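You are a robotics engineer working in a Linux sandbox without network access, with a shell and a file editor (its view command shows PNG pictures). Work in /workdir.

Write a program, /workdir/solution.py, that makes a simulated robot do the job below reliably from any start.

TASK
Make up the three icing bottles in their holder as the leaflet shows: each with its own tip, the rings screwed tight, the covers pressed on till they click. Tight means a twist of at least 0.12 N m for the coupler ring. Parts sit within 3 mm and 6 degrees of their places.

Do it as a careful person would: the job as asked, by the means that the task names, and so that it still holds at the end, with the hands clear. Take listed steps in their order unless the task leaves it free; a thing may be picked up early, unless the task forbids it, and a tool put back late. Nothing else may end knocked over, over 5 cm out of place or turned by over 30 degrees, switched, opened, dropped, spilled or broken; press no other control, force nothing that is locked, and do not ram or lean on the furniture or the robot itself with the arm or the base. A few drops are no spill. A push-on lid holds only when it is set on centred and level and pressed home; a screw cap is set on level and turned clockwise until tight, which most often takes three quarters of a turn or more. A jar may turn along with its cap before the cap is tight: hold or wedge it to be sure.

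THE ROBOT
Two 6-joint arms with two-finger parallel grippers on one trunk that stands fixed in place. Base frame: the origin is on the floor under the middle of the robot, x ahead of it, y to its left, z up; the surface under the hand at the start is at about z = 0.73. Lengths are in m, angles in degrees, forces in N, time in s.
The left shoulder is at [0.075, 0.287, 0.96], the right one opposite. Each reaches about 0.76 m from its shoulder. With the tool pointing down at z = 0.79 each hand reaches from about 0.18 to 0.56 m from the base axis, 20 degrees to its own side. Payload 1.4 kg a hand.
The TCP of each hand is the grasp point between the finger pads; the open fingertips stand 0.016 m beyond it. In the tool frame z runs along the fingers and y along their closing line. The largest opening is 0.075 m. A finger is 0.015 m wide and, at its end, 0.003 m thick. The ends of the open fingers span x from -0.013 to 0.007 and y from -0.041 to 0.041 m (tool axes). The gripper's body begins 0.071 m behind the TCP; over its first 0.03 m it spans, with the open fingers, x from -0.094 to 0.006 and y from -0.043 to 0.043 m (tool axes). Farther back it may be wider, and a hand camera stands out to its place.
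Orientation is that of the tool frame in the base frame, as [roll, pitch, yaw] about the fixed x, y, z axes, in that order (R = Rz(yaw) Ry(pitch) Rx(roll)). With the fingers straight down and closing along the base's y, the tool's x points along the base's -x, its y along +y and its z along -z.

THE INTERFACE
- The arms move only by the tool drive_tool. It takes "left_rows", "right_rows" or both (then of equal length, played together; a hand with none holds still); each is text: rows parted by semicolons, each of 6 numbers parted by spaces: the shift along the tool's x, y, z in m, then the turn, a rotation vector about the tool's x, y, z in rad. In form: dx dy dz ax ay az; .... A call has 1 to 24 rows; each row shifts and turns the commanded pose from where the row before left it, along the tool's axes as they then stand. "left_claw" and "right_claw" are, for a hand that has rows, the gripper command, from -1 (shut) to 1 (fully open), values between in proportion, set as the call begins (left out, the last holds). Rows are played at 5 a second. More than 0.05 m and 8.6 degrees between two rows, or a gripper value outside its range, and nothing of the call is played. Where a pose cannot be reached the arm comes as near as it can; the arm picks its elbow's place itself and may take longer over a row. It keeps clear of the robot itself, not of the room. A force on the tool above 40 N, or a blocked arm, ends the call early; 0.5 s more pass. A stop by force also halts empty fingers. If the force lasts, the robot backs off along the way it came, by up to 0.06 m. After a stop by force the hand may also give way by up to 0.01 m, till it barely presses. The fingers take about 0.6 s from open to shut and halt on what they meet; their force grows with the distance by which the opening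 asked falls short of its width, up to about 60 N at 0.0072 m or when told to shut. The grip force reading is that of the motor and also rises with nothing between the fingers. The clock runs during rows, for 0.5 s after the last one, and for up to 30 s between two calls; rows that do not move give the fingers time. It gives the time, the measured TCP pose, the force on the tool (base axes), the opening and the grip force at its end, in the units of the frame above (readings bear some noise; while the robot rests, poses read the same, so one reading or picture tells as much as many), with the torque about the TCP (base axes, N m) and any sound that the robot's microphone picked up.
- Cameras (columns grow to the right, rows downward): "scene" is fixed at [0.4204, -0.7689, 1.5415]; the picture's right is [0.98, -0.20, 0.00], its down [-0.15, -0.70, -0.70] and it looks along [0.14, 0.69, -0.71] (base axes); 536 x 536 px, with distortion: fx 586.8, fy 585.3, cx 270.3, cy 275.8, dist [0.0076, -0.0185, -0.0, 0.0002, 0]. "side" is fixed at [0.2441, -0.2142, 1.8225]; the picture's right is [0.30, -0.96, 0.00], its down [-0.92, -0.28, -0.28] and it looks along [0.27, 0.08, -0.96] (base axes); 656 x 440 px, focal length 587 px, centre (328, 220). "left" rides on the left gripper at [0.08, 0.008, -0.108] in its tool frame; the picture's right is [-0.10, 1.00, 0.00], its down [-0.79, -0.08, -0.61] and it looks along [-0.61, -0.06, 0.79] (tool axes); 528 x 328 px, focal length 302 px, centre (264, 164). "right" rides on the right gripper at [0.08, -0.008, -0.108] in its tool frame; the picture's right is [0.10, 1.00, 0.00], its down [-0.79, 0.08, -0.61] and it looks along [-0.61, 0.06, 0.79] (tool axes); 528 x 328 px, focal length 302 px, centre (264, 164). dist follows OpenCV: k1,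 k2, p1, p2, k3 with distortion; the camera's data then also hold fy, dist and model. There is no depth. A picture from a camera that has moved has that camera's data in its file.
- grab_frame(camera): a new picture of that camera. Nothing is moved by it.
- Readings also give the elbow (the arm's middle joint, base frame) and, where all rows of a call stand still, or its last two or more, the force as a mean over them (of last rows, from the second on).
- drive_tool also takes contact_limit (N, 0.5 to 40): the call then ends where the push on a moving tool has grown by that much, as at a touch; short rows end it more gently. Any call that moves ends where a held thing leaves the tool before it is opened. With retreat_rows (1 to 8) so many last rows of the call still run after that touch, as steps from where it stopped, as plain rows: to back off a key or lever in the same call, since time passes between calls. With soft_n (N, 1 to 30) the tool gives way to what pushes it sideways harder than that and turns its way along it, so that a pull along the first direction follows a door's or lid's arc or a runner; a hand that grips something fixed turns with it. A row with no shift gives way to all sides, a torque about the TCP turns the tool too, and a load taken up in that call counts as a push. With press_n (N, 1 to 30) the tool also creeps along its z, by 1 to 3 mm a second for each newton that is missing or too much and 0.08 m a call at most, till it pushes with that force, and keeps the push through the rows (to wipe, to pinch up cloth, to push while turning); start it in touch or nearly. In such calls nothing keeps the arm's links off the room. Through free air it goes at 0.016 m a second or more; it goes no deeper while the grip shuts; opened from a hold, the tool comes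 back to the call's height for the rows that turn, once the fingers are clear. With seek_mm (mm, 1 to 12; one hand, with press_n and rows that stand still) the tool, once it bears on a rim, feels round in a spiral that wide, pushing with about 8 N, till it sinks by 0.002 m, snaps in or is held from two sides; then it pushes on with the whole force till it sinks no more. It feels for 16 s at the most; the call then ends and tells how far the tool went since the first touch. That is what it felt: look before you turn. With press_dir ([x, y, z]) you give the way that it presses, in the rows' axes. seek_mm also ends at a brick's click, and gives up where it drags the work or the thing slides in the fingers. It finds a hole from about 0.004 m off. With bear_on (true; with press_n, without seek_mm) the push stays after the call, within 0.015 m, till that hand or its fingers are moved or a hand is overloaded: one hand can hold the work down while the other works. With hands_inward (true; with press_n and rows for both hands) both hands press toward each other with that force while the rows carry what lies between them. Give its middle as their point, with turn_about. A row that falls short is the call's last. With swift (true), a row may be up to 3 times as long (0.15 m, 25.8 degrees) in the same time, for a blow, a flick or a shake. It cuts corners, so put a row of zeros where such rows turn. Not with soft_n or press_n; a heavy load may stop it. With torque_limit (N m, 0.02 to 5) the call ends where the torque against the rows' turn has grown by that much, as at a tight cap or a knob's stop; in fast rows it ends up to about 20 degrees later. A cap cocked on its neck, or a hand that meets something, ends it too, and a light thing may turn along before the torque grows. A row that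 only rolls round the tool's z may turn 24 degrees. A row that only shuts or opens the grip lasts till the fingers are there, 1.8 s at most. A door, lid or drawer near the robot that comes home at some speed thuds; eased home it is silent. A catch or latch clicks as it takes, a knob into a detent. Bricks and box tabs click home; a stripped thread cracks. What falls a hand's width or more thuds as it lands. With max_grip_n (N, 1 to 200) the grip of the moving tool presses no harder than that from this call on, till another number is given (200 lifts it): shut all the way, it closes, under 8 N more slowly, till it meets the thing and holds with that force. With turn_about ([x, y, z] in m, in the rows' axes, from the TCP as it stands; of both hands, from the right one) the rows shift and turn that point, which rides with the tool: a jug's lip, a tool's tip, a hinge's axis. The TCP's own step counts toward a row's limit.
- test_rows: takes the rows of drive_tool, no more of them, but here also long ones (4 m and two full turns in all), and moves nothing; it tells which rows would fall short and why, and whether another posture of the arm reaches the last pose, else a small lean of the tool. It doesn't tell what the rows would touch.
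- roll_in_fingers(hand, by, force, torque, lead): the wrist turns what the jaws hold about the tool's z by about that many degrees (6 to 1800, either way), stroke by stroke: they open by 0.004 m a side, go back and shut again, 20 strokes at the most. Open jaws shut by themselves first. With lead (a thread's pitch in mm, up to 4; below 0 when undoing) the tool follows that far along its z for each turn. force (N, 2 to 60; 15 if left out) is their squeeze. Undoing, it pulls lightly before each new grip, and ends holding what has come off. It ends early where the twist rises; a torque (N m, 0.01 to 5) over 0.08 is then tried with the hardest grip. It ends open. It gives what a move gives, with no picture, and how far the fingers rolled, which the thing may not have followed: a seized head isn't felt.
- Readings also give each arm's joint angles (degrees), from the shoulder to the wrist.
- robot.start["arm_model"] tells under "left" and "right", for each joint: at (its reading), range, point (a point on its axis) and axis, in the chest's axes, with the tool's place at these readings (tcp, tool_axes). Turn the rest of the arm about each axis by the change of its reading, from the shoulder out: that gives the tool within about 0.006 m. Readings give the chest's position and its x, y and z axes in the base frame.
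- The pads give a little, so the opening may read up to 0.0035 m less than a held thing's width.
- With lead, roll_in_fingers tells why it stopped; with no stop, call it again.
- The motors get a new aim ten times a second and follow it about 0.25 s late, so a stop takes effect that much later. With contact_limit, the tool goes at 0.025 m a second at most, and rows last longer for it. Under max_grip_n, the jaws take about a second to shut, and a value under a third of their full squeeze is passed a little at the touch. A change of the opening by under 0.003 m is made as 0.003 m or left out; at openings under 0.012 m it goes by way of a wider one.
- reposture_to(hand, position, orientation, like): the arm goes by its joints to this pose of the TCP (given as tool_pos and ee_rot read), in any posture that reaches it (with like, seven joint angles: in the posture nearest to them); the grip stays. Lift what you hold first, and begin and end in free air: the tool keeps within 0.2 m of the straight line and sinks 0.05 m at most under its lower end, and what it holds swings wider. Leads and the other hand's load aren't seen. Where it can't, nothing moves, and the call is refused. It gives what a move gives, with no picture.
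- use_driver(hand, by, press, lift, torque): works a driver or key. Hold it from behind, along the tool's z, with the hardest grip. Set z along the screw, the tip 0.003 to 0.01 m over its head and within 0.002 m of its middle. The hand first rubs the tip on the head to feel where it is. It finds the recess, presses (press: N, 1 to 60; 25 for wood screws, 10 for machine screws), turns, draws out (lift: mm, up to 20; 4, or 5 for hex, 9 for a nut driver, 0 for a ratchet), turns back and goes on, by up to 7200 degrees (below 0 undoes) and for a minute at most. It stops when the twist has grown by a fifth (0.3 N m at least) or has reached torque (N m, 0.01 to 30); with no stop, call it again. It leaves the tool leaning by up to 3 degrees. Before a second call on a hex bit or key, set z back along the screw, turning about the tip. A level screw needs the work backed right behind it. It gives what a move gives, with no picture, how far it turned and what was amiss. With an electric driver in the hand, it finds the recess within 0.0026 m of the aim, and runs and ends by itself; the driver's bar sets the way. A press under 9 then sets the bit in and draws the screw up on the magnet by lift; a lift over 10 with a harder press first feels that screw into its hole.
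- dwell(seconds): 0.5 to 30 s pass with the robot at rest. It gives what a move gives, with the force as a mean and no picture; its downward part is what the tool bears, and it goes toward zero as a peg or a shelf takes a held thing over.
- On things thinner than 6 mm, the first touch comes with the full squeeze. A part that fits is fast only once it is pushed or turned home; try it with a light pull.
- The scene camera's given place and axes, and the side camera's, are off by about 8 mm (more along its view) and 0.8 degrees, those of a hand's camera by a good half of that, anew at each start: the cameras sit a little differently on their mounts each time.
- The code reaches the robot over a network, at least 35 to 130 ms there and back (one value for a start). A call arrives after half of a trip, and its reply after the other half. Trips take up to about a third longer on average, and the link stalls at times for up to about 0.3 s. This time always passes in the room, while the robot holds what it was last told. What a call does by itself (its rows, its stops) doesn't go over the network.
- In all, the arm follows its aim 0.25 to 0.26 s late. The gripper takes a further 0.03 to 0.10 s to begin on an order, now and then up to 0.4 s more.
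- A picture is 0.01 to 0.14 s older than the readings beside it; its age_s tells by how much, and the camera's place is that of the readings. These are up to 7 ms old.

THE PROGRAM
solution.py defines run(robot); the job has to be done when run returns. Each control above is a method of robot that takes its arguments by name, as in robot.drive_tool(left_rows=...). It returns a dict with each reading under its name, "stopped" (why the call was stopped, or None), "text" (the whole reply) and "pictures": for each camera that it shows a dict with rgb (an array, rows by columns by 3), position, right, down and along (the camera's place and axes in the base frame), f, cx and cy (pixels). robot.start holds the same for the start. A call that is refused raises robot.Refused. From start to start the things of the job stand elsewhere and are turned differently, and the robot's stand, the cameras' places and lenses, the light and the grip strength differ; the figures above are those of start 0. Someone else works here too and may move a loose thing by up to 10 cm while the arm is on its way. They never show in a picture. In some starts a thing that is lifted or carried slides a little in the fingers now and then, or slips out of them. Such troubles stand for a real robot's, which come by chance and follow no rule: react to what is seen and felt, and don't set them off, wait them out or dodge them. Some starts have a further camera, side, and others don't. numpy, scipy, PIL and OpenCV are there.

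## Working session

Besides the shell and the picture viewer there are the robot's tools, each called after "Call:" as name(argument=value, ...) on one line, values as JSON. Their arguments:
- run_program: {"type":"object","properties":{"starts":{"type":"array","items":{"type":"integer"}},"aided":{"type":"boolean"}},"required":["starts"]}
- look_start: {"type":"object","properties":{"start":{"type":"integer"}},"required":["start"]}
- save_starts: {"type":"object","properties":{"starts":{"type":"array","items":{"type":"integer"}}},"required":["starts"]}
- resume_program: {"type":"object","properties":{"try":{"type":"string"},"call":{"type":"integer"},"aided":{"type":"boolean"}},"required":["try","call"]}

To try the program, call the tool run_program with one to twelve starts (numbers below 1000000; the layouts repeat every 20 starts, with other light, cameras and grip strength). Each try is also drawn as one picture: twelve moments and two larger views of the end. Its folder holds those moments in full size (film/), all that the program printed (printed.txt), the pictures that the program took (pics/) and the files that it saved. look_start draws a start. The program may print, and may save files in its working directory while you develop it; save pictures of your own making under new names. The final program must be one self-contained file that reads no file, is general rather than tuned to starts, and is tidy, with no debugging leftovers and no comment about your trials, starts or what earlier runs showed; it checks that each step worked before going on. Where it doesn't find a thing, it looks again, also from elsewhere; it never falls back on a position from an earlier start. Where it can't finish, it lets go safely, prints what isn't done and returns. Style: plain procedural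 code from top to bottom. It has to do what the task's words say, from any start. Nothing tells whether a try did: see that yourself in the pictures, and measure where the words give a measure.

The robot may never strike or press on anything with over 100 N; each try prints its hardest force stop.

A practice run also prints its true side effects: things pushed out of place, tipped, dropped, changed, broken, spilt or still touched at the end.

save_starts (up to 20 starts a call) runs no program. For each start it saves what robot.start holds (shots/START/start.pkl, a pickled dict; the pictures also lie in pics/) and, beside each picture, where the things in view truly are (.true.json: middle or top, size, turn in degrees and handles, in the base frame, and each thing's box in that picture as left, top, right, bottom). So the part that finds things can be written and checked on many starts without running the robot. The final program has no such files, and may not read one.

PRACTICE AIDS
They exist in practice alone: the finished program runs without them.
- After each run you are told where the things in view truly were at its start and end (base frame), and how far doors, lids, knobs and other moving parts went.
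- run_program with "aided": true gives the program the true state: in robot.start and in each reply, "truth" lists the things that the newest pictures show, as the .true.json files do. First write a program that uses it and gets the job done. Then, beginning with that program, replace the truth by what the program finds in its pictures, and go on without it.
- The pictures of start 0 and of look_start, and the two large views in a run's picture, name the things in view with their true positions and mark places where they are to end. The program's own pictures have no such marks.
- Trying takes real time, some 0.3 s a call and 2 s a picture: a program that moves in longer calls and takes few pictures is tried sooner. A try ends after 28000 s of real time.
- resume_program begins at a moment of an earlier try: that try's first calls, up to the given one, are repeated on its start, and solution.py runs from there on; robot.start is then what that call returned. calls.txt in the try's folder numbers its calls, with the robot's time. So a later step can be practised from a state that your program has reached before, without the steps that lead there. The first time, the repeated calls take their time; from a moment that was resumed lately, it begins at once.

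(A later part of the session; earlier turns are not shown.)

```bash
cd /workdir; cat src/d_plan.py; cat src/dev.py src/hooks.py src/inject2.py
```

```text
# ---------------------------------------------------------------- keeping clear

def hand_points(width):
    """Points all over a hand at this opening, in the tool frame (m)."""
    z, share, sign, outer = grid(np.linspace(16, -60, 12), (0, 0.3, 0.6, 1), (-1, 1), (0, 1)).T
    thick = np.interp(z, (-60, -43, -11.5, 16), (27, 22, 8, 3))
    fingers = np.c_[6 + share * (0.85 * z - 26), sign * (width * 500 + outer * thick), z]
    half = max(45, width * 500 + 27)
    rack = grid(np.linspace(-94, 8, 8), np.linspace(-half, half, 9), (-52, -100))
    camera = grid((20, 45, 68, 86, 104), (-18, 0, 18), (-134, -116, -98))
    wrist = grid((-85, -45, -5), (-40, 0, 40), (-130, -170, -210))
    return np.vstack([fingers, rack, camera, wrist]) / 1000


def other_hand(world, hand):
    return world["left" if hand["name"] == "right" else "right"]


def clearance(world, hand, points, skip=()):
    """How far a hand's points stay from the table, the things and the other hand (m)."""
    other = other_hand(world, hand)
    gaps = [points[..., 2] - TABLE]
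    for thing in standing_things(world) + [other]:
        if thing["name"] not in skip:
            local = carry(inverse(where(thing)), points) * 1000
            gaps.append(-depth_inside(thing, local) / 1000 - 0.04 * (thing is other))
    return np.min(gaps, axis=(0, -1))


AMPLE, SCANT = 0.02, 0.006  # the room that a way should have, and the least that will do (m)


def leg_room(world, hand, points, leg, ends):
    """The least clearance on a straight leg, but for what is as tight at the ends of the way."""
    poses = np.array(between(*leg, 0.012, 3))
    room = clearance(world, hand, points @ poses[:, :3, :3].swapaxes(1, 2) + poses[:, None, :3, 3])
    excused = np.min([tight - 0.001 + norm(poses[:, :2, 3] - end[:2, 3]) for end, tight in ends], 0)
    worst, angles = room[room < excused].min(initial=AMPLE), hand["angles"]
    for at in poses[::-3] if worst > SCANT else ():
        angles = solve_arm(hand, at, angles, 40)
        if angles is None:
            return 0
    return worst


def route(world, hand, goal):
    """Poses that lead a hand and its load to the goal by a short way with room, or None.

    The way has three straight legs: up and back from the start, across, and in to the goal.
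    """
    start, points = where(hand), hand_points(hand["width"])
    if hand["held"]:
        load = MESHES[hand["held"]["kind"]][:, ::4].reshape(-1, 3) / 1000
        points = np.r_[points, carry(hand["held"]["link"], load)]
    ends = [(at, clearance(world, hand, carry(at, points))) for at in (start, goal)]
    exits = [], []
    for (end, _), found in zip(ends, exits):
        for back, lift in grid((0, 0.04, 0.1), (0, 0.02, 0.04, 0.07, 0.1, 0.13, 0.17, 0.21)):
            via = pose(carry(spun(heading(end)), (-back, 0, lift))) @ end
            found.append((via, 2 * back + lift, leg_room(world, hand, points, (end, via), ends)))
    choices = [(out + into + norm(gap(a, b)[:3]), min(first, last), a, b)
               for (a, out, first), (b, into, last) in itertools.product(*exits)]
    best, way = SCANT, None
    for _, bound, a, b in sorted(choices, key=lambda choice: choice[0]):
        if bound > best:
            room = min(bound, leg_room(world, hand, points, (a, b), ends))
            if room > best:
                best, way = room + 0.001, [a, b, goal]
    return way


def travel(world, hand, goal):
    """Go from free air to free air, more slowly with a load."""
    recall_aim(hand)
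    way = route(world, hand, goal)
    if way is not None:
        move(world, hand, way, *((0.015, 4) if hand["held"] else ()))
    if way is None or norm(gap(where(hand), goal)[:3]) > 0.03:
        raise Trouble("no free way for the " + hand["name"] + " hand")


def side(hand):
    return 1 if hand["name"] == "left" else -1


def park(world, *hands):
    """Take these hands, or both with the outer one first, out of the way."""
    both = sorted((world[name] for name in HANDS), key=lambda hand: -where(hand)[1, 3] * side(hand))
    for hand in hands or both:
        goal = tool_at((0.32, 0.37 * side(hand), 0.95), -5 * side(hand), 20)
        if norm(gap(where(hand), goal)) > 0.1:
            travel(world, hand, goal)


def watch(world, hand, point):
    """Bring a free hand's camera to where it sees a point from another side than its fellow."""
    theirs = point - where(other_hand(world, hand)["camera"])[:3, 3]
    around = point + grid((-0.02, 0, 0.02), (-0.02, 0, 0.02), (-0.015, 0.015))
    choices = []
    for yaw, tilt, distance in grid(range(-100, 101, 15), (20, 35, 50), (0.16, 0.2, 0.25)):
        at = tool_at(point, yaw, tilt) @ pose((0.02, 0, -distance))
        if (at[1, 3] - point[1]) * side(hand) < 0.02 or at[0, 3] < 0.27:
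            continue
        if clearance(world, hand, carry(at, hand_points(hand["width"]))) > 0.015:
            eye = at @ hand["camera"]["link"]
            ours = point - eye[:3, 3]
            across = abs(np.cross(ours, theirs)[2]) / norm(ours) / norm(theirs[:2])
            near = around + 0.04 * -ours / norm(ours)
            choices.append((across * np.mean(~hidden(world, eye, near)) / (0.1 + distance), at))
    for _, at in sorted(choices, key=lambda choice: -choice[0]):
        way = solve_arm(hand, at, bend=45) is not None and route(world, hand, at)
        if way:
            move(world, hand, way)
            return


# ---------------------------------------------------------------- searching

# Tool poses from which the left hand looks over the table, mirrored for the right hand:
# position, yaw and tilt.
LOOKOUTS = [((0.34, 0.1, 0.97), -10, 22), ((0.36, 0.28, 0.94), 0, 20), ((0.4, 0.16, 0.94), 0, 20),
            ((0.46, 0.06, 0.99), -20, 20), ((0.46, 0.3, 0.97), -15, 20), ((0.28, 0.1, 0.94), 0, 0),
            ((0.3, 0.32, 0.94), 15, 0), ((0.52, 0.22, 0.97), -60, 25)]


def lookout(hand, number):
    (x, y, z), yaw, tilt = LOOKOUTS[number]
    return tool_at((x, y * side(hand), z), yaw * side(hand), tilt)


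def look_for_missing(world, hand, reach):
    """Take a picture, and seek in it the things whose places are not known; gives the picture."""
    view = look(world, hand)[0]
    holder, board = world["holder"], world["board"]
    if not holder["known"] and find(world, view, holder, reach):
        board["link"] = board["link"] if board["known"] else where(holder)
    if holder["known"] and not board["known"] and find(world, view, board, 0.12):
        note_backgrounds(world, view)
    for thing in world["frames"]:
        if thing["kind"] in FACES and not thing["known"] and "board" in hand["camera"]["colours"]:
            find(world, view, thing, reach)
    return view


def missing(world):
    return [frame["name"] for frame in world["frames"] if not frame.get("known", True)]


def survey(world):
    """Let each hand find its camera's mount, and then look over the table till all is found."""
    for name in HANDS:
        hand = world[name]
        y = 0.3 * side(hand)
        move(world, hand, [tool_at((0.27, y, 0.97), 0, 0), tool_at((0.25, y, 0.87), 0, -10)])
        for opening in (0.03, 0.075):
            set_jaws(world, hand, opening)
            if calibrate_camera(world, hand) < 0.4:
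                raise Trouble("the " + name + " camera does not show its fingers")
        move(world, hand, [tool_at((0.3, y, 0.97), 0, 10)])
    for numbers in ((0, 1, 2), (3, 4), (5, 6, 7)):
        for name in HANDS:
            for number in numbers:
                travel(world, world[name], lookout(world[name], number))
                look_for_missing(world, world[name], 0.45)
            park(world, world[name])
        if not missing(world):
            return
    raise NotFound("not found: " + ", ".join(missing(world)))


def search(world, thing):
    """Look for a lost thing from one lookout after another, the nearest first and ever wider.

    It may have fallen over, and from one side alone that is not always plain.
    """
    thing["lost"] = True
    spots = [(world[name], lookout(world[name], number))
             for name in HANDS for number in range(len(LOOKOUTS))]
    spots.sort(key=lambda spot: norm(gap(spot[1] @ pose((-0.08, 0, 0.25)), where(thing))[:2]))
    for tries, (hand, at) in enumerate(spots + spots[:8]):
        other = other_hand(world, hand)
        park(world, other)
        travel(world, hand, at)
        view = look_for_missing(world, hand, 0.15 + 0.05 * tries)
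        if thing["known"]:
            watch(world, other, where(thing)[:3, 3])
            tell_rest(world, (view, look(world, other)[0]), thing)
        if thing["known"]:
            return
    raise NotFound("not found: " + thing["name"])


# ---- development hooks
import pickle, time, os
np.set_printoptions(linewidth=200, suppress=True, precision=1)
DEV = {"f": None, "n": 0, "truth": None, "views": [], "clock": 0, "world": None}
def log(*a):
    if DEV["f"] is None: DEV["f"] = open("log.txt", "w")
    print("[%d %.0fs]" % (DEV["n"], DEV["clock"]), *a, file=DEV["f"], flush=True)
def mm(v): return np.round(np.asarray(v) * 1000, 1)
def tw(t): return "%s %s" % (mm(t[:3]), np.round(np.degrees(t[3:]), 1))
def show(a): return "%s yaw %.1f lean %.1f" % (mm(a[:3, 3]), heading(a), lean(a))
class Spy:
    def __init__(s, robot): s.r = robot; s.start = robot.start; s.Refused = robot.Refused; DEV["truth"] = robot.start.get("truth")
    def __getattr__(s, k):
        def call(**kw):
            DEV["n"] += 1
            r = getattr(s.r, k)(**kw)
            DEV["clock"] = r.get("clock", DEV["clock"]); DEV["reply"] = r
            if r.get("truth"): DEV["truth"] = r["truth"]
            extra = [l for l in r["text"].split("\n") if not l.startswith(("left_", "right_", "chest", "clock", "taken", "stops so far", "left joints", "right joints"))]
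            if extra or r["stopped"]: log("REPLY", k, r["stopped"], extra)
            return r
        return call
def overlay(world, view, k=2):
    im = cv2.resize(view["image"].clip(0, 255).astype(np.uint8), None, fx=k, fy=k, interpolation=cv2.INTER_CUBIC)
    eye = where(view["camera"])
    for t in known_things(world) + [view["camera"]["parent"]]:
        for u in project(view, eye, carry(where(t), visible_outline(world, view, t)[0])):
            cv2.circle(im, (int(round((u[0] + .5) * k - .5)), int(round((u[1] + .5) * k - .5))), 1 if k > 2 else 0, (255, 0, 0) if t["kind"] != "hand" else (0, 255, 255), -1)
    return im[::-1, ::-1]
def save_view(world, view, tag=""):
    os.makedirs("ov", exist_ok=True)
    cv2.imwrite("ov/%04d_%s_%s.jpg" % (DEV["n"], view["camera"]["name"][0], tag), overlay(world, view)[:, :, ::-1], [cv2.IMWRITE_JPEG_QUALITY, 92, cv2.IMWRITE_JPEG_SAMPLING_FACTOR, cv2.IMWRITE_JPEG_SAMPLING_FACTOR_444])
def truth_near(thing):
    word = {"holder": "holder", "bottle": "icing bottle", "tip": "piping", "ring": "ring", "cover": "cover", "board": "board"}[thing["kind"]]
    c = carry(where(thing), UP * {"holder": .023, "bottle": .0555, "tip": .021, "ring": .008, "cover": .01, "board": .004}[thing["kind"]])
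    T = [t for t in DEV["truth"] or [] if word in t["name"]]
    if not T: return "no truth"
    t = min(T, key=lambda t: norm(np.array(t["centre"]) - c))
    return "est %s lean %.1f | true %s yaw %s tilt %s" % (mm(c), lean(where(thing)), t["centre"], t["yaw"], t["tilt"])
def things_from_truth(world, truth):
    count = {}
    for t in truth:
        n = t["name"]; kind = [k for w, k in (("holder", "holder"), ("board", "board"), ("icing", "bottle"), ("piping", "tip"), ("ring", "ring"), ("cover", "cover")) if w in n][0]
        count[kind] = count.get(kind, 0) + 1
        name = kind if kind in ("holder", "board") else n.split()[0] + " " + kind if kind in ("bottle", "tip") else "%s %d" % (kind, count[kind])
        world[name] = add_frame(world, spread((.5, .5, .1), (.05, .05, .3 if kind in ("bottle", "holder", "board") else 0)), kind=kind, name=name, parent=None, known=True,
                                link=pose([*t["centre"][:2], t["foot_top_z"][0]]) @ spun(t["yaw"] + 90))

import copy, traceback
def short(n): return "".join(x[0] for x in n.split()) if " " in n else n[:2]
def st(h, goal=None):
    r = DEV["reply"]
    return "%s at %s %s lag %s F %s w %.1f g %s" % (h["name"], show(where(h)), "" if goal is None else "miss " + tw(gap(where(h), goal)), tw(gap(h["read"], h["aim"])), r.get(h["name"] + "_ft_force"), h["width"] * 1000, r.get(h["name"] + "_finger_force"))
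def rel_truth(world, thing):
    """estimate against truth, both in the holder's frame"""
    word = {"holder": "holder", "bottle": "icing bottle", "tip": "piping", "ring": "ring", "cover": "cover", "board": "board"}[thing["kind"]]
    c = carry(where(thing), UP * {"holder": .023, "bottle": .0555, "tip": .021, "ring": .008, "cover": .01, "board": .004}[thing["kind"]])
    for t in DEV["truth"] or []:
        if "holder" in t["name"]: DEV["H"] = pose((*t["centre"][:2], .738)) @ spun(t["yaw"] + 90)
    T = [t for t in DEV["truth"] or [] if word in t["name"]]
    if "H" in DEV and world["holder"]["known"]: c = carry(DEV["H"] @ inverse(where(world["holder"])), c)
    if not T: return "%s est %s lean %.1f" % (short(thing["name"]), mm(c), lean(where(thing)))
    t = min(T, key=lambda t: norm(np.array(t["centre"]) - c))
    return "%s est %s lean %.1f true-est %s yaw %s tilt %s" % (short(thing["name"]), mm(c), lean(where(thing)), mm(np.array(t["centre"]) - c), t["yaw"], t["tilt"])
def dump(world): return {k: v for k, v in world.items() if k != "robot"}
_look = look
def look(world, hand):
    before = where(hand); t = time.time(); pre = copy.deepcopy(dump(world)); tag = traceback.extract_stack(limit=2)[0].name
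    if tag == "line_up": tag = traceback.extract_stack(limit=3)[0].name
    if tag == "<genexpr>": tag = traceback.extract_stack(limit=4)[0].name
    view, s = _look(world, hand)
    log("look", tag, hand["name"], tw(gap(before, where(hand))), " ".join("%s:%d" % (short(k), v[0] * 100) for k, v in s.items()), "%.1fs" % (time.time() - t))
    if DEV.get("thing") and DEV["thing"]["known"]: log("  ", rel_truth(world, DEV["thing"]))
    os.makedirs("st", exist_ok=True); pickle.dump((pre, DEV["reply"]), open("st/%04d.pkl" % DEV["n"], "wb"))
    save_view(world, view, tag); return view, s
def wrap(name, after):
    inner = globals()[name]
    def outer(*a, **k):
        n = DEV["n"]; r = inner(*a, **k); text = after(r, *a, **k)
        if text: log(name, "(%d)" % (DEV["n"] - n), text)
        return r
    globals()[name] = outer
wrap("find", lambda r, w, v, t, reach, beat=0: (r or beat) and "%s beat %.2f -> %s %s" % (t["name"], beat, r and "%.2f" % r[t["name"]][0], rel_truth(w, t)))
wrap("settle", lambda r, w, h, g, *a: st(h, g))
wrap("lower", lambda r, w, h, g, *a: "bearing %.1f " % (bearing(h) * 1000) + st(h, g))
wrap("plan_carry", lambda r, w, t, *a: "%s %s" % (t["name"], r and (r[0]["name"], show(r[1]), r[2])))
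wrap("plan_rescue", lambda r, w, t: "%s at %s: %s" % (t["name"], show(where(t)), r and "%s hold %d %s" % (r[0]["name"], r[2], show(r[1]))))
wrap("plan_shove", lambda r, w, t: "%s %s -> %s" % (r[0]["name"], show(r[1]), show(r[2])))
wrap("tell_rest", lambda r, w, v, t: "%s %s %s" % (t["known"], show(where(t)), rel_truth(w, t)))
wrap("plan_set_down", lambda r, w, h: "%s load %s" % (show(r), show(r @ h["held"]["link"])))
wrap("search", lambda r, w, t: rel_truth(w, t))
wrap("plan_strokes", lambda r, w, t: "%s %s %s..%s" % (r[0]["name"], r[1], r[2][0], r[2][-1]))
wrap("move", lambda r, w, h, goals, *a, **k: k.get("push") and "push %s Mz %.2f " % (k["push"], h["torque"]) + st(h, goals[-1]))
wrap("set_jaws", lambda r, w, h, o, *a: o == 0 and st(h))
wrap("watch", lambda r, w, h, p: show(where(h)))
wrap("calibrate_camera", lambda r, w, h: "%.2f %s" % (r, tw(gap(h["mount"], h["camera"]["link"]))))
wrap("check_seated", lambda r, w, h, t: "%s %s" % (t["name"], tw(gap(seat_pose(t), where(t)))))
wrap("is_on", lambda r, t, d, l, h: d > 0.0045 and "%s %s %s" % (t["name"], r, tw(gap(seat_pose(t), where(t)))))
wrap("twist_tight", lambda r, w, h, t, tilt, f: "%s friction %.2f height %.1f" % (r, f, t["link"][2, 3] * 1000))
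wrap("play", lambda r, w, h, aims, **k: len(aims) == 24 and "max_grip_n" in k and "press %d clicks %d %s" % (k["max_grip_n"] - 10, w["clicks"], st(h)))
_recall = recall_aim
def recall_aim(h):
    a = h["aim"]; _recall(h)
    if a is not h["aim"]: log("recall", h["name"], tw(gap(a, h["aim"])))
wrap("free_hands", lambda r, w: "done")
def _trouble(self, *a): Exception.__init__(self, *a); log("TROUBLE", *a)
Trouble.__init__ = _trouble
_fit_part = fit_part
def fit_part(world, thing):
    DEV["thing"] = thing
    pickle.dump((dump(world), DEV["n"], world.get("steps")), open("cp_%04d.pkl" % DEV["n"], "wb")); log("PART", thing["name"], "cp", DEV["n"])
    _fit_part(world, thing)
_list_parts = list_parts
def list_parts(world):
    if "steps" not in world: world["steps"] = _list_parts(world)
    return world["steps"]
_run = run
def run(robot):
    global new_world, survey
    if RESUME:
        world, DEV["n"], _ = pickle.load(open(RESUME, "rb")); spy = Spy(robot); world["robot"] = spy
        for f in world["frames"]: f.setdefault("lost", len(f.get("rests", [0])) > 1)
        new_world = lambda robot: world; survey = lambda world: None
        if STEPS: del world["steps"][STEPS:]
        _run(spy)
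    else:
        _run(Spy(robot))
    log("END")

# ---- fault injection (development only): parts are let fall on their way to the seat
FAULT = {"rng": None, "done": set()}
DROP_P = {"bottle": 0.15, "tip": 0.25, "ring": 0.35, "cover": 0.45}
def mark(world): return abs(world["robot"].start["pictures"]["scene"]["position"][0])
def rng(world):
    if FAULT["rng"] is None: FAULT["rng"] = np.random.default_rng(int(mark(world) * 1e4))
    return FAULT["rng"]
def chance(world, key, p):
    if key in FAULT["done"] or RESUME: return False
    FAULT["done"].add(key); hit = rng(world).random() < p
    if hit: log("FAULT", *key)
    return hit
_put = put
def put(world, hand, yaw):
    thing = hand["held"]
    if chance(world, ("drop", thing["name"]), DROP_P[thing["kind"]]):
        way = route(world, hand, over_seat(hand, yaw, thing["seat"]["mouth"] + 0.014))
        poses = [where(hand)]
        for goal in way: poses += between(poses[-1], goal, 0.015, 4)
        share = rng(world).uniform(0.1, 1)
        move(world, hand, poses[1:max(2, int(share * len(poses)))], 0.015, 4)
        log("FAULT at %.2f" % share, show(where(thing)))
        hand["held"] = None
        set_jaws(world, hand, hand["width"] + 0.006)
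        take_readings(world, world["robot"].dwell(seconds=1))
        hand["held"] = thing
        set_jaws(world, hand, 0, 10)
        log("FAULT not noticed")
    _put(world, hand, yaw)
def screw_down(world, ring): pass
def press_home(world, cover): pass
```

```bash
cd /workdir; ls runs | tail -30; cat w/lg.sh; ls runs/053_start431 | head -30; W=230 w/lg.sh 053_start431 . 435 560 | head -90
```

```text
045_start503
046_start503
047_start503
049_start321
049_start414
049_start415
049_start416
049_start417
049_start418
049_start419
049_start420
049_start421
049_start422
049_start423
049_start503
050_start418
051_start417
052_start417
053_start424
053_start425
053_start426
053_start427
053_start428
053_start429
053_start430
053_start431
053_start432
053_start433
053_start434
053_start435
#!/bin/bash
# usage: lg.sh run [grep-regex] [from] [to]
f=$(ls -d /workdir/runs/$1* | head -1)/log.txt
awk -v a=${3:-0} -v b=${4:-99999} '{n=substr($1,2)+0; if (n>=a && n<=b) print}' $f | grep -E "${2:-.}" | sed 's/  */ /g; s/\[ /[/g; s/ [0-9]*s\]/]/; s/np.float64//g; s/\([0-9]\.[0-9][0-9][0-9][0-9]\)[0-9]*/\1/g; s/ left/ L/; s/ right/ R/' | cut -c1-${W:-200}
calls.txt
cp_0026.pkl
cp_0072.pkl
cp_0119.pkl
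cp_0163.pkl
cp_0199.pkl
cp_0206.pkl
cp_0253.pkl
cp_0273.pkl
cp_0328.pkl
cp_0381.pkl
cp_0435.pkl
film
film.png
log.txt
ov
pics
printed.txt
solution.py
st
[435] look check_seated L [-0.2 -0.4 0.3] [-0. -0. -0.] ho:62 bo:83 r1:69 r2:59 r3:75 c1:92 c2:93 yb:77 gb:59 st:84 gt:56 2.5s
[435] r3 est [531.1 35.6 852.6] lean 0.2 true-est [-0.1 0.4 0.4] yaw -169.0 tilt 0
[435] check_seated (2) ring 3 [0.1 -0.1 -0.6] [0.1 -0. 0. ]
[435] PART ring 1 cp 435
[437] plan_carry (0) ring 1 ('left', '[435.1 -215.6 754.7] yaw -50.0 lean 135.0', -20)
[441] look take L [0.2 0.9 -1.1] [0.1 -0. 0.2] bo:87 r1:89 c1:92 c2:92 c3:92 0.9s
[441] r1 est [447.2 -220.6 745.8] lean 0.0 true-est [-0.2 0.6 0.2] yaw 180.0 tilt 0
[443] look take L [0.2 0.1 0.1] [-0. -0. 0.1] bo:83 r1:80 c1:94 c2:92 0.7s
[443] r1 est [447.1 -220.7 745.8] lean 0.0 true-est [-0.1 0.7 0.2] yaw 180.0 tilt 0
[447] settle (3) L at [435.1 -216. 754.9] yaw -50.0 lean 135.0 miss [-0. 0.4 -0.2] [-0.1 0. 0. ] lag [-1.9 -1.3 -4.5] [0.1 0.4 -0.2] F [-0.1, 0.5, 1.4] w 60.2 g 0.0
[448] set_jaws (1) L at [434.8 -217. 754.1] yaw -50.0 lean 134.8 lag [-1.6 -0.3 -3.6] [0.2 0.6 -0.2] F [0.4, 0.1, 1.5] w 36.7 g 9.6
[449] set_jaws (1) L at [434.8 -217. 754.1] yaw -50.0 lean 134.8 lag [-1.6 -0.3 -3.6] [0.2 0.6 -0.2] F [0.1, 0.4, 0.5] w 36.7 g 9.7
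[451] look take L [-0.1 -0.1 -0.5] [0. 0. -0.] bo:83 c1:92 c2:92 c3:94 r1:86 1.4s
[451] r1 est [445.5 -220.1 756.7] lean 0.4 true-est [-0.5 0.1 0.3] yaw 180.0 tilt 0
[454] look put L [-0.8 -1.5 1.1] [-0.2 0. -0.2] ho:63 bo:83 r2:80 r3:77 yb:77 bt:64 gb:57 st:79 pb:76 gt:58 r1:76 3.1s
[454] r1 est [528.9 114.8 913. ] lean 0.5 true-est [-0.9 0.2 1. ] yaw -150.0 tilt 0
[455] watch (1) [476.6 -13.5 977. ] yaw 64.3 lean 129.8
[456] look check_seated L [0.3 -0.3 0.2] [0. -0.1 -0. ] bo:85 r2:77 r3:76 yb:75 bt:65 gb:59 st:83 pb:74 gt:60 r1:76 1.2s
[456] r1 est [528.9 114.9 913.1] lean 0.6 true-est [-0.9 0.1 0.9] yaw -150.0 tilt 0
[457] look check_seated R [-0.2 -1.4 -1.1] [-0.3 0.1 -0. ] bo:81 st:48 pb:59 gt:70 r1:57 2.4s
[457] r1 est [530.6 114.3 914.5] lean 0.2 true-est [-2.6 0.7 -0.5] yaw -150.0 tilt 0
[457] check_seated (2) gold tip [0.9 0. 0.4] [-0.2 -0.3 0. ]
[459] look put L [-0. -0.7 0.5] [0. -0.1 -0. ] ho:79 bo:79 r2:75 r3:75 yb:71 bt:62 gb:66 st:79 pb:59 gt:67 r1:75 1.4s
[459] r1 est [532.6 115.3 905.5] lean 0.1 true-est [-1.6 0.7 0.5] yaw -150.0 tilt 0
[460] look put R [-0.6 -1.2 -1. ] [0. 0.1 -0.1] bo:81 st:65 pb:73 gt:79 r1:63 2.9s
[460] r1 est [532.4 115.4 905.8] lean 0.3 true-est [-1.4 0.6 0.2] yaw -150.0 tilt 0
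[463] settle (3) L at [522. 116.2 908.1] yaw -19.9 lean 135.7 miss [0.1 -0.7 0.6] [-0. -0. -0.1] lag [1.9 0. -0.8] [0.1 0.2 -0.2] F [-1.3, -0.2, -0.6] w 36.7 g 9.6
[479] lower (16) bearing -0.3 L at [521.3 115.2 860.8] yaw -20.3 lean 135.8 miss [0.7 0.3 0.9] [-0.1 -0.1 0.3] lag [1.3 -0.2 -0.3] [-0.1 0.1 -0. ] F [0.9, -0.5, -0.1] w 35.3 g 11.2
[480] look put L [0.1 0.7 0.9] [0. -0. 0.1] ho:73 r2:76 r3:83 yb:71 bt:72 gb:74 st:66 pb:34 gt:66 r1:68 2.3s
[480] r1 est [539.2 112.7 853.4] lean 3.7 true-est [-1.2 1.3 1.6] yaw -163.0 tilt 4
[481] look put R [-0.1 -1.2 -1.1] [0. 0.1 -0.1] bo:83 st:64 pb:12 gt:63 r1:62 5.7s
[481] r1 est [538.6 113.1 854. ] lean 3.0 true-est [-0.6 0.9 1. ] yaw -163.0 tilt 4
[481] is_on (0) ring 1 False [5.2 -3.2 0.8] [0.9 2.6 31.9]
[483] look put L [0.2 0. 0.1] [-0. -0. 0.] ho:77 bo:80 r2:74 r3:77 yb:78 bt:76 gb:75 st:84 pb:15 gt:5 r1:58 5.0s
[483] r1 est [526.1 117.7 884.4] lean 6.7 true-est [-1.1 1.3 3.6] yaw -163.0 tilt 3
[484] look put R [-0.1 -1.2 -1. ] [0. 0. -0.] bo:71 st:72 pb:6 gt:9 r1:28 7.2s
[484] r1 est [525.9 117.8 884.4] lean 6.8 true-est [-0.9 1.2 3.6] yaw -163.0 tilt 3
[488] settle (4) L at [513.8 119.2 908.9] yaw -20.0 lean 129.0 miss [0.6 0.3 -0.4] [-0.1 0.2 -0. ] lag [10.2 -4.2 16.9] [-1.4 -3.1 -0.2] F [0.4, 0.3, -1.7] w 35.3 g 11.1
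[506] lower (18) bearing 18.7 L at [519.1 117.7 890.9] yaw -20.0 lean 127.8 miss [-4.7 1.9 -29.4] [0.4 1.3 0. ] lag [-13.2 2.5 -19.2] [0.5 4.4 -0.1] F [-0.7, 0.6, 3.2] w 35.3 g 11.0
[507] look put L [0.6 -0.7 2. ] [-0.2 -0.1 -0.1] ho:80 r2:78 r3:78 yb:65 bt:77 gb:76 st:74 pb:5 gt:5 r1:71 3.7s
[507] r1 est [540.2 113. 885.7] lean 0.6 true-est [-3.2 2. 3.3] yaw -163.0 tilt 6
[508] look put R [-0.3 -1.1 -1. ] [0. 0. -0.1] bo:69 st:69 pb:17 gt:23 r1:26 6.5s
[508] r1 est [540.2 113. 885.6] lean 0.6 true-est [-3.2 2. 3.4] yaw -163.0 tilt 6
[508] is_on (0) ring 1 False [7.4 -3.4 32.5] [0.1 -0.7 31.4]
[510] look put L [-0.6 -0.8 -0.3] [0.1 0.2 -0.2] ho:78 r2:76 r3:80 yb:72 bt:66 gb:76 st:87 pb:12 gt:4 r1:64 3.5s
[510] r1 est [520.1 119.7 884.8] lean 4.4 true-est [-0.1 1.3 4.2] yaw -163.0 tilt 7
[511] look put R [-0.2 -1.1 -1. ] [0. 0. -0.1] bo:73 st:71 pb:9 gt:9 r1:33 7.6s
[511] r1 est [520.5 119.5 884.7] lean 4.4 true-est [-0.5 1.5 4.3] yaw -163.0 tilt 7
[516] settle (5) L at [512.6 120.5 908.6] yaw -19.9 lean 127.0 miss [0.6 -0.2 -0.4] [0. -0. -0.1] lag [12.1 -3.8 17.6] [-1.4 -3.2 -0. ] F [1.3, -0.4, -3.8] w 35.3 g 11.5
[534] lower (18) bearing 17.3 L at [517. 120.7 890. ] yaw -19.8 lean 126.1 miss [-3.9 -0.4 -28.8] [0.3 0.9 -0.2] lag [-12.1 -0.2 -17.8] [0.2 4.1 -0.4] F [-3.1, 1.1, 1.0] w 35.3 g 11.1
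[535] look put L [1. -2.4 1.9] [-0.1 -0.1 -0. ] ho:73 r2:77 r3:70 yb:66 bt:66 gb:61 st:69 pb:9 gt:6 r1:70 1.9s
[535] r1 est [538. 114.4 885.1] lean 0.9 true-est [-3. 3.6 3.9] yaw -162.0 tilt 9
[536] look put R [-0.4 -0.8 -0.9] [-0. 0. -0.] bo:69 st:75 pb:13 gt:14 r1:17 4.8s
[536] r1 est [537.9 114.5 885.2] lean 1.0 true-est [-2.9 3.5 3.8] yaw -162.0 tilt 9
[536] is_on (0) ring 1 False [5.2 -2. 32.1] [-0.8 -1.1 31.6]
[538] look put L [-0.6 -0.2 -0.4] [0.1 0.2 -0.2] ho:86 r2:77 r3:80 yb:71 bt:64 gb:76 st:85 pb:3 gt:4 r1:60 2.4s
[538] r1 est [518. 121.8 886. ] lean 3.8 true-est [3. 0.2 4. ] yaw -163.0 tilt 8
[539] look put R [-0.3 -1. -0.8] [-0. -0. -0.] bo:69 st:72 pb:8 gt:10 r1:35 6.1s
[539] r1 est [517.7 121.8 885.7] lean 4.0 true-est [3.3 0.2 4.3] yaw -163.0 tilt 8
[543] settle (4) L at [520.2 117.5 908.7] yaw -19.9 lean 126.3 miss [0.3 0.1 -0.6] [0.1 0. -0.1] lag [11.6 -4.1 12.6] [-1.2 -2.9 -0.1] F [-1.2, -0.1, -1.0] w 35.3 g 10.8
[559] lower (16) bearing 18.0 L at [524.9 116.4 891.7] yaw -19.7 lean 125.3 miss [-4.3 1.2 -30.7] [0.4 1. -0.3] lag [-12. 1.5 -18.5] [1.2 3.8 -0.6] F [-2.0, 1.2, 2.3] w 35.3 g 11.1
[560] look put L [0.7 -0.2 2. ] [-0.3 -0.1 0.2] r2:86 r3:79 yb:75 bt:66 gb:74 st:72 pb:5 gt:4 r1:73 1.8s
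[560] r1 est [542.2 113.6 887.4] lean 1.5 true-est [0.8 1.4 3.6] yaw -162.0 tilt 9
```

```bash
cd /workdir; cat w/lib2.py; cat w/ed.py; W=230 w/lg.sh 053_start426 . 320 400 | head -60; echo ------; W=230 w/lg.sh 053_start428 . 365 440 | head -60
```

```text
exec(open('/workdir/w/lib.py').read())
def crop(w,view,thing,k=6,half=45,extra=None):
    eye=where(view['camera']); c=project(view,eye,carry(where(thing),UP*0.02))
    x0,y0=int(c[0]-half),int(c[1]-half)
    M=np.float32([[k,0,-k*x0+(k-1)/2],[0,k,-k*y0+(k-1)/2]])
    im=cv2.warpAffine(view['image'].clip(0,255).astype(np.uint8),M,(2*half*k,2*half*k),flags=cv2.INTER_CUBIC)
    raw=im.copy()
    for u in project(view,eye,carry(where(thing),visible_outline(w,view,thing)[0])):
        cv2.circle(im,tuple(int(round(v)) for v in M@np.r_[u,1]),1,(255,0,0),-1)
    if extra is not None:
        old=thing['link']; thing['link']=inverse(where(thing['parent']))@extra if thing['parent'] else extra
        for u in project(view,eye,carry(where(thing),visible_outline(w,view,thing)[0])):
            cv2.circle(im,tuple(int(round(v)) for v in M@np.r_[u,1]),1,(0,255,0),-1)
        thing['link']=old
    return np.vstack([raw[::-1,::-1,::-1],im[::-1,::-1,::-1]])
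def true_pose(w,thing,H=None):
    c=carry(where(thing),UP*0.021)
    T=[t for t in DEV['truth'] if 'piping' in t['name']]
    Hs=[t for t in DEV['truth'] if 'holder' in t['name']]
    H=pose((.532,.035,.738))
    t=min(T,key=lambda t:norm(np.array(t['centre'])-c))
    return where(w['holder'])@inverse(H)@pose(np.array(t['centre'])-UP*0.021)
import re,os
def true_centre(w,thing):
    word={"bottle":"icing bottle","tip":"piping","ring":"ring","cover":"cover"}[thing['kind']]
    h={"bottle":.0555,"tip":.021,"ring":.008,"cover":.01}[thing['kind']]
    c=carry(where(thing),UP*h); M=where(w['holder'])@inverse(pose((.532,.035,.738)))
    T=[t for t in DEV['truth'] if word in t['name']]
    if not T: return None,None
    t=min(T,key=lambda t:norm(carry(M,np.array(t['centre']))-c))
    return carry(M,np.array(t['centre']))-c,t['tilt']
def crop_at(w,view,point,k=6,half=25):
    eye=where(view['camera']); c=project(view,eye,np.array(point,float))
    if not in_picture(view,c): return np.zeros((2*half*k,2*half*k,3),np.uint8)
    x0,y0=int(c[0]-half),int(c[1]-half)
    M=np.float32([[k,0,-k*x0+(k-1)/2],[0,k,-k*y0+(k-1)/2]])
    return np.ascontiguousarray(cv2.warpAffine(view['image'].clip(0,255).astype(np.uint8),M,(2*half*k,2*half*k),flags=cv2.INTER_CUBIC)[::-1,::-1,::-1])
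def sheet(ims,cols):
    while len(ims)%cols: ims.append(ims[0]*0)
    cv2.imwrite('/workdir/w/m.png',np.vstack([np.hstack(ims[i:i+cols]) for i in range(0,len(ims),cols)]))
def to_est(w,p): return carry(where(w['holder'])@inverse(pose((.532,.035,.738))),np.array(p,float))
def nearest_thing(w,kind,p):
    ts=[t for t in w['frames'] if t['kind']==kind]
    lost=[t for t in ts if not t['known']]
    near=min(ts,key=lambda t:norm(where(t)[:2,3]-p[:2]))
    return near if norm(where(near)[:2,3]-p[:2])<0.03 or not lost else lost[0]
import glob
def sub(a,b,files=None):
    hits=[f for f in (files or sorted(glob.glob('/workdir/src/[a-e]_*.py'))) if a in open(f).read()]
    assert len(hits)==1,(a,hits)
    s=open(hits[0]).read(); assert s.count(a)==1,(a,s.count(a)); open(hits[0],'w').write(s.replace(a,b))
[351] lower (33) bearing 16.3 R at [517.5 -56.2 864.2] yaw 19.9 lean 154.9 miss [-1.1 -0.1 -1.1] [-0.2 0.3 0.1] lag [-8.3 -5.1 -16.9] [-1.4 2.8 -0.1] F [1.0, -0.1, 3.9] w 36.5 g 15.0
[352] look put R [-0.3 1.9 1.2] [-0.1 -0.1 0. ] ho:79 bo:87 yb:79 bt:51 gb:80 st:79 pb:76 gt:69 r2:83 2.7s
[352] r2 est [532.5 -45.1 855.6] lean 0.2 true-est [-0.5 0.1 0.4] yaw -170.0 tilt 0
[353] look put L [0.2 -0.4 0.6] [-0.1 0. -0. ] bo:87 r1:77 r3:86 c1:94 c3:91 yb:66 st:81 r2:75 3.7s
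[353] r2 est [532.3 -45.2 855.7] lean 0.2 true-est [-0.3 0.2 0.3] yaw -170.0 tilt 0
[353] is_on (0) ring 2 False [0.7 2. 2.6] [-0. -0.3 9.9]
[355] look put R [-0.2 0.8 -0.2] [-0.1 0.2 0.1] ho:77 bo:86 yb:80 bt:92 gb:84 st:83 pb:80 gt:70 r2:80 1.8s
[355] r2 est [530.6 -46.6 900.8] lean 0.5 true-est [-0.6 0.6 0.2] yaw -170.0 tilt 0
[356] look put L [0.4 -0.4 0.7] [-0.1 0. -0. ] bo:87 r1:78 r3:87 c1:90 c3:94 yb:58 bt:87 st:81 r2:85 1.7s
[356] r2 est [530.8 -46.5 900.3] lean 0.6 true-est [-0.8 -0.5 0.7] yaw -170.0 tilt 0
[357] settle (1) R at [516. -56.4 909.6] yaw 20.1 lean 155.4 miss [0.4 -0.1 0.6] [0.3 -0.2 -0.1] lag [1.1 -0.7 2.8] [0.5 -0.4 -0.1] F [1.3, 0.5, 0.4] w 36.5 g 15.2
[375] lower (18) bearing 1.5 R at [515.8 -56.9 862.1] yaw 19.9 lean 155.3 miss [0.7 0.5 1.1] [0.2 -0.2 0.1] lag [0.7 -0.7 -2.1] [0.2 0.2 -0.1] F [-4.1, -1.9, -1.7] w 36.5 g 15.2
[376] look put R [0.1 0.4 1.4] [-0. -0. 0.1] ho:79 bo:87 yb:79 bt:57 gb:80 st:80 pb:76 gt:66 r2:88 1.3s
[376] r2 est [531. -47.2 853.6] lean 0.4 true-est [-0. 0.2 0.4] yaw -170.0 tilt 0
[377] look put L [0.1 -0.7 0.5] [-0.1 0. 0. ] bo:87 r1:78 r3:87 c1:90 c3:94 yb:49 st:80 r2:72 3.3s
[377] r2 est [530.9 -47.2 853.1] lean 0.8 true-est [0.1 0.2 -0.1] yaw -170.0 tilt 0
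[377] is_on (0) ring 2 True [-0.7 -0.2 0. ] [-0.4 0.6 10.1]
[381] look check_seated R [-0.2 0.2 -0.2] [0. 0. -0.2] ho:77 bo:86 r2:87 yb:84 bt:76 gb:82 st:84 pb:75 gt:73 1.1s
[381] r2 est [531. -47.2 852.9] lean 0.1 true-est [-0. 0.2 0.1] yaw -170.0 tilt 0
[382] look check_seated L [0.1 -0.7 0.5] [-0.1 0. 0. ] bo:88 r1:80 r2:77 r3:86 c1:90 c3:93 yb:57 bt:69 st:79 1.8s
[382] r2 est [531.1 -47.1 852.7] lean 0.3 true-est [-0.1 0.1 0.3] yaw -170.0 tilt 0
[382] check_seated (2) ring 2 [0.1 -0. -0.4] [-0.2 0.2 -0. ]
[382] PART ring 1 cp 382
[384] plan_carry (0) ring 1 ('right', '[504.7 -227.8 756.4] yaw 10.0 lean 145.0', 20)
[387] look take R [0.3 -0.1 2.1] [0.1 -0.1 -0.1] ho:74 bo:87 r1:93 r2:52 c1:90 c2:93 yb:63 bt:97 0.9s
[387] r1 est [521.8 -220.1 745.9] lean 0.0 true-est [0.2 0.1 0.1] yaw 180.0 tilt 0
[389] look take R [0.5 0.3 1.7] [-0. 0. -0.] ho:82 bo:90 r1:92 r3:93 c1:91 c2:92 yb:74 1.1s
[389] r1 est [521.7 -220.2 745.9] lean 0.0 true-est [0.3 0.2 0.1] yaw 180.0 tilt 0
[392] settle (2) R at [504.1 -228.9 756.1] yaw 10.0 lean 144.9 miss [0.3 1. 0.3] [-0.1 0. -0. ] lag [-1.1 0.8 -2.8] [-0.3 0.3 -0.3] F [-3.1, -0.4, 1.1] w 59.5 g 0.1
[393] set_jaws (1) R at [504.4 -228.3 756. ] yaw 9.9 lean 145.0 lag [-1.4 0.1 -2.7] [0. 0.4 -0.1] F [-0.6, -0.1, 0.4] w 36.8 g 6.4
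[394] set_jaws (1) R at [504.5 -228.3 756. ] yaw 9.9 lean 145.0 lag [-1.5 0.1 -2.7] [0. 0.4 -0.1] F [0.2, 0.0, 0.0] w 36.5 g 15.1
[396] look take R [0. 0.3 0.4] [-0.1 0. -0. ] ho:81 bo:89 r3:93 c1:91 c2:94 yb:71 r1:90 1.0s
[396] r1 est [519. -220.9 761. ] lean 0.4 true-est [0. -0.1 -0. ] yaw -180.0 tilt 1
[399] look put R [-0.4 0.8 -1.2] [-0.1 0.3 0. ] ho:89 bo:82 r2:77 bt:59 gb:71 st:83 pb:75 gt:66 r1:86 1.7s
[399] r1 est [530.1 34.2 901.6] lean 1.4 true-est [-0.1 0.8 0.4] yaw -170.0 tilt 1
[400] watch (1) [477.5 158.1 975.6] yaw -69.3 lean 130.0
------
[365] look put R [0.5 0.6 0. ] [0. -0. 0.] ho:89 bo:82 r2:84 bt:46 gb:73 st:84 pb:74 gt:61 r3:81 1.4s
[365] r3 est [532.3 34.4 900.2] lean 0.9 true-est [-0.3 0.6 0.8] yaw -170.0 tilt 1
[366] look put L [-0.2 -0.2 -0. ] [-0. 0.1 0. ] ho:64 bo:81 r1:76 r2:73 c1:92 c2:90 yb:75 bt:88 gb:66 st:76 gt:63 r3:68 2.3s
[366] r3 est [532.1 34.3 900. ] lean 1.1 true-est [-0.1 0.7 1. ] yaw -170.0 tilt 1
[369] settle (3) R at [522.8 24.3 911.2] yaw 20.1 lean 144.8 miss [-0. -0.1 -0.5] [-0. 0.2 -0.1] lag [0.5 0.6 5.7] [0.7 -0.3 0.1] F [1.4, 1.1, 0.1] w 36.4 g 13.4
[396] lower (27) bearing 16.6 R at [524.6 24.9 865.8] yaw 19.9 lean 144.8 miss [-1.8 -0.7 -2.1] [-0.2 0.1 0.1] lag [-7.8 -5.5 -17. ] [-1.5 2.3 0.2] F [-3.1, -1.0, 3.4] w 36.4 g 13.6
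[397] look put R [0.5 0.7 0.2] [-0. -0.2 0.2] ho:75 bo:81 r2:83 yb:55 bt:70 gb:75 st:80 pb:77 gt:64 r3:81 3.3s
[397] r3 est [536.7 36.7 855. ] lean 0.2 true-est [-1.7 -0.7 1. ] yaw -170.0 tilt 0
[398] look put L [-0.4 -0.3 0.2] [-0.1 0.1 -0.1] ho:66 bo:81 r1:79 c1:92 c2:91 yb:74 gb:76 gt:55 r3:65 6.6s
[398] r3 est [535.1 36. 855.5] lean 0.4 true-est [-0.1 -0. 0.5] yaw -170.0 tilt 0
[398] is_on (0) ring 3 False [2.7 1.6 2.3] [0.2 0.1 11.1]
[400] look put R [0.7 -0.1 -1.7] [-0.1 0. -0.1] ho:88 bo:83 r2:82 bt:66 gb:71 st:87 pb:74 gt:63 r3:80 1.7s
[400] r3 est [533.9 34. 899.2] lean 1.3 true-est [-0.9 0. 0.8] yaw -170.0 tilt 1
[401] look put L [-0.2 -0.3 0.2] [-0. 0.1 -0.1] ho:65 bo:80 r1:77 r2:71 c1:92 c2:91 yb:74 bt:91 gb:66 st:71 gt:63 r3:70 2.5s
[401] r3 est [533.6 33.9 899.1] lean 1.4 true-est [-0.6 0.1 0.9] yaw -170.0 tilt 1
[405] settle (4) R at [522.2 24.5 910.2] yaw 20.0 lean 144.1 miss [0.3 -0.4 0.3] [0. 0.1 -0. ] lag [-0.5 1.2 6.2] [0.7 -0.5 0.2] F [0.8, 0.0, -0.1] w 36.4 g 13.7
[426] lower (21) bearing 3.7 R at [522. 23.1 863.5] yaw 20.0 lean 144.4 miss [0.5 1. 0.1] [0.1 -0.2 -0. ] lag [-1.1 -0.8 -4.1] [-0.1 0.3 -0.1] F [-1.8, -1.2, 1.0] w 36.4 g 13.6
[427] look put R [0.2 0.9 -0.4] [-0. 0. 0.2] ho:73 bo:86 r2:81 yb:60 bt:46 gb:73 st:86 pb:75 gt:66 r3:82 1.9s
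[427] r3 est [532.1 34.3 852.8] lean 0.6 true-est [-0.1 -0.3 0.2] yaw -169.0 tilt 1
[428] look put L [-0.3 -0.4 0. ] [-0.1 0.1 -0.1] ho:68 bo:81 r1:74 c1:92 c2:88 yb:82 gb:67 gt:53 r3:59 4.3s
[428] r3 est [532.3 34.4 852.6] lean 0.7 true-est [-0.3 -0.4 0.4] yaw -169.0 tilt 1
[428] is_on (0) ring 3 True [-0.1 -0.1 -0.6] [-0.1 0.4 11.4]
[432] look check_seated R [1.1 -0.9 -0.9] [-0.2 -0.1 -0.1] ho:76 bo:86 r2:79 r3:79 yb:57 bt:64 gb:76 st:74 pb:77 gt:69 1.2s
[432] r3 est [531.4 33.7 852.8] lean 0.2 true-est [-0.4 0.3 0.2] yaw -169.0 tilt 0
[433] look check_seated L [-0.3 -0.3 0.2] [-0.1 0.1 -0.1] ho:65 bo:81 r1:74 r2:73 r3:76 c1:92 c2:89 yb:80 gb:53 st:84 gt:51 1.4s
[433] r3 est [531.6 33.8 852.6] lean 0.1 true-est [-0.6 0.2 0.4] yaw -169.0 tilt 0
[433] check_seated (2) ring 3 [-0.1 -0.1 -0.6] [-0. -0.2 -0. ]
[433] PART ring 1 cp 433
[435] plan_carry (0) ring 1 ('left', '[435. -218.4 754.8] yaw -50.0 lean 135.0', -20)
[439] look take L [1.6 1.2 -4. ] [0.2 0. 0.1] bo:85 r1:91 c1:93 c2:91 c3:93 2.6s
[439] r1 est [447.1 -220.4 745.9] lean 0.0 true-est [-0.1 0.4 0.1] yaw 180.0 tilt 0
```

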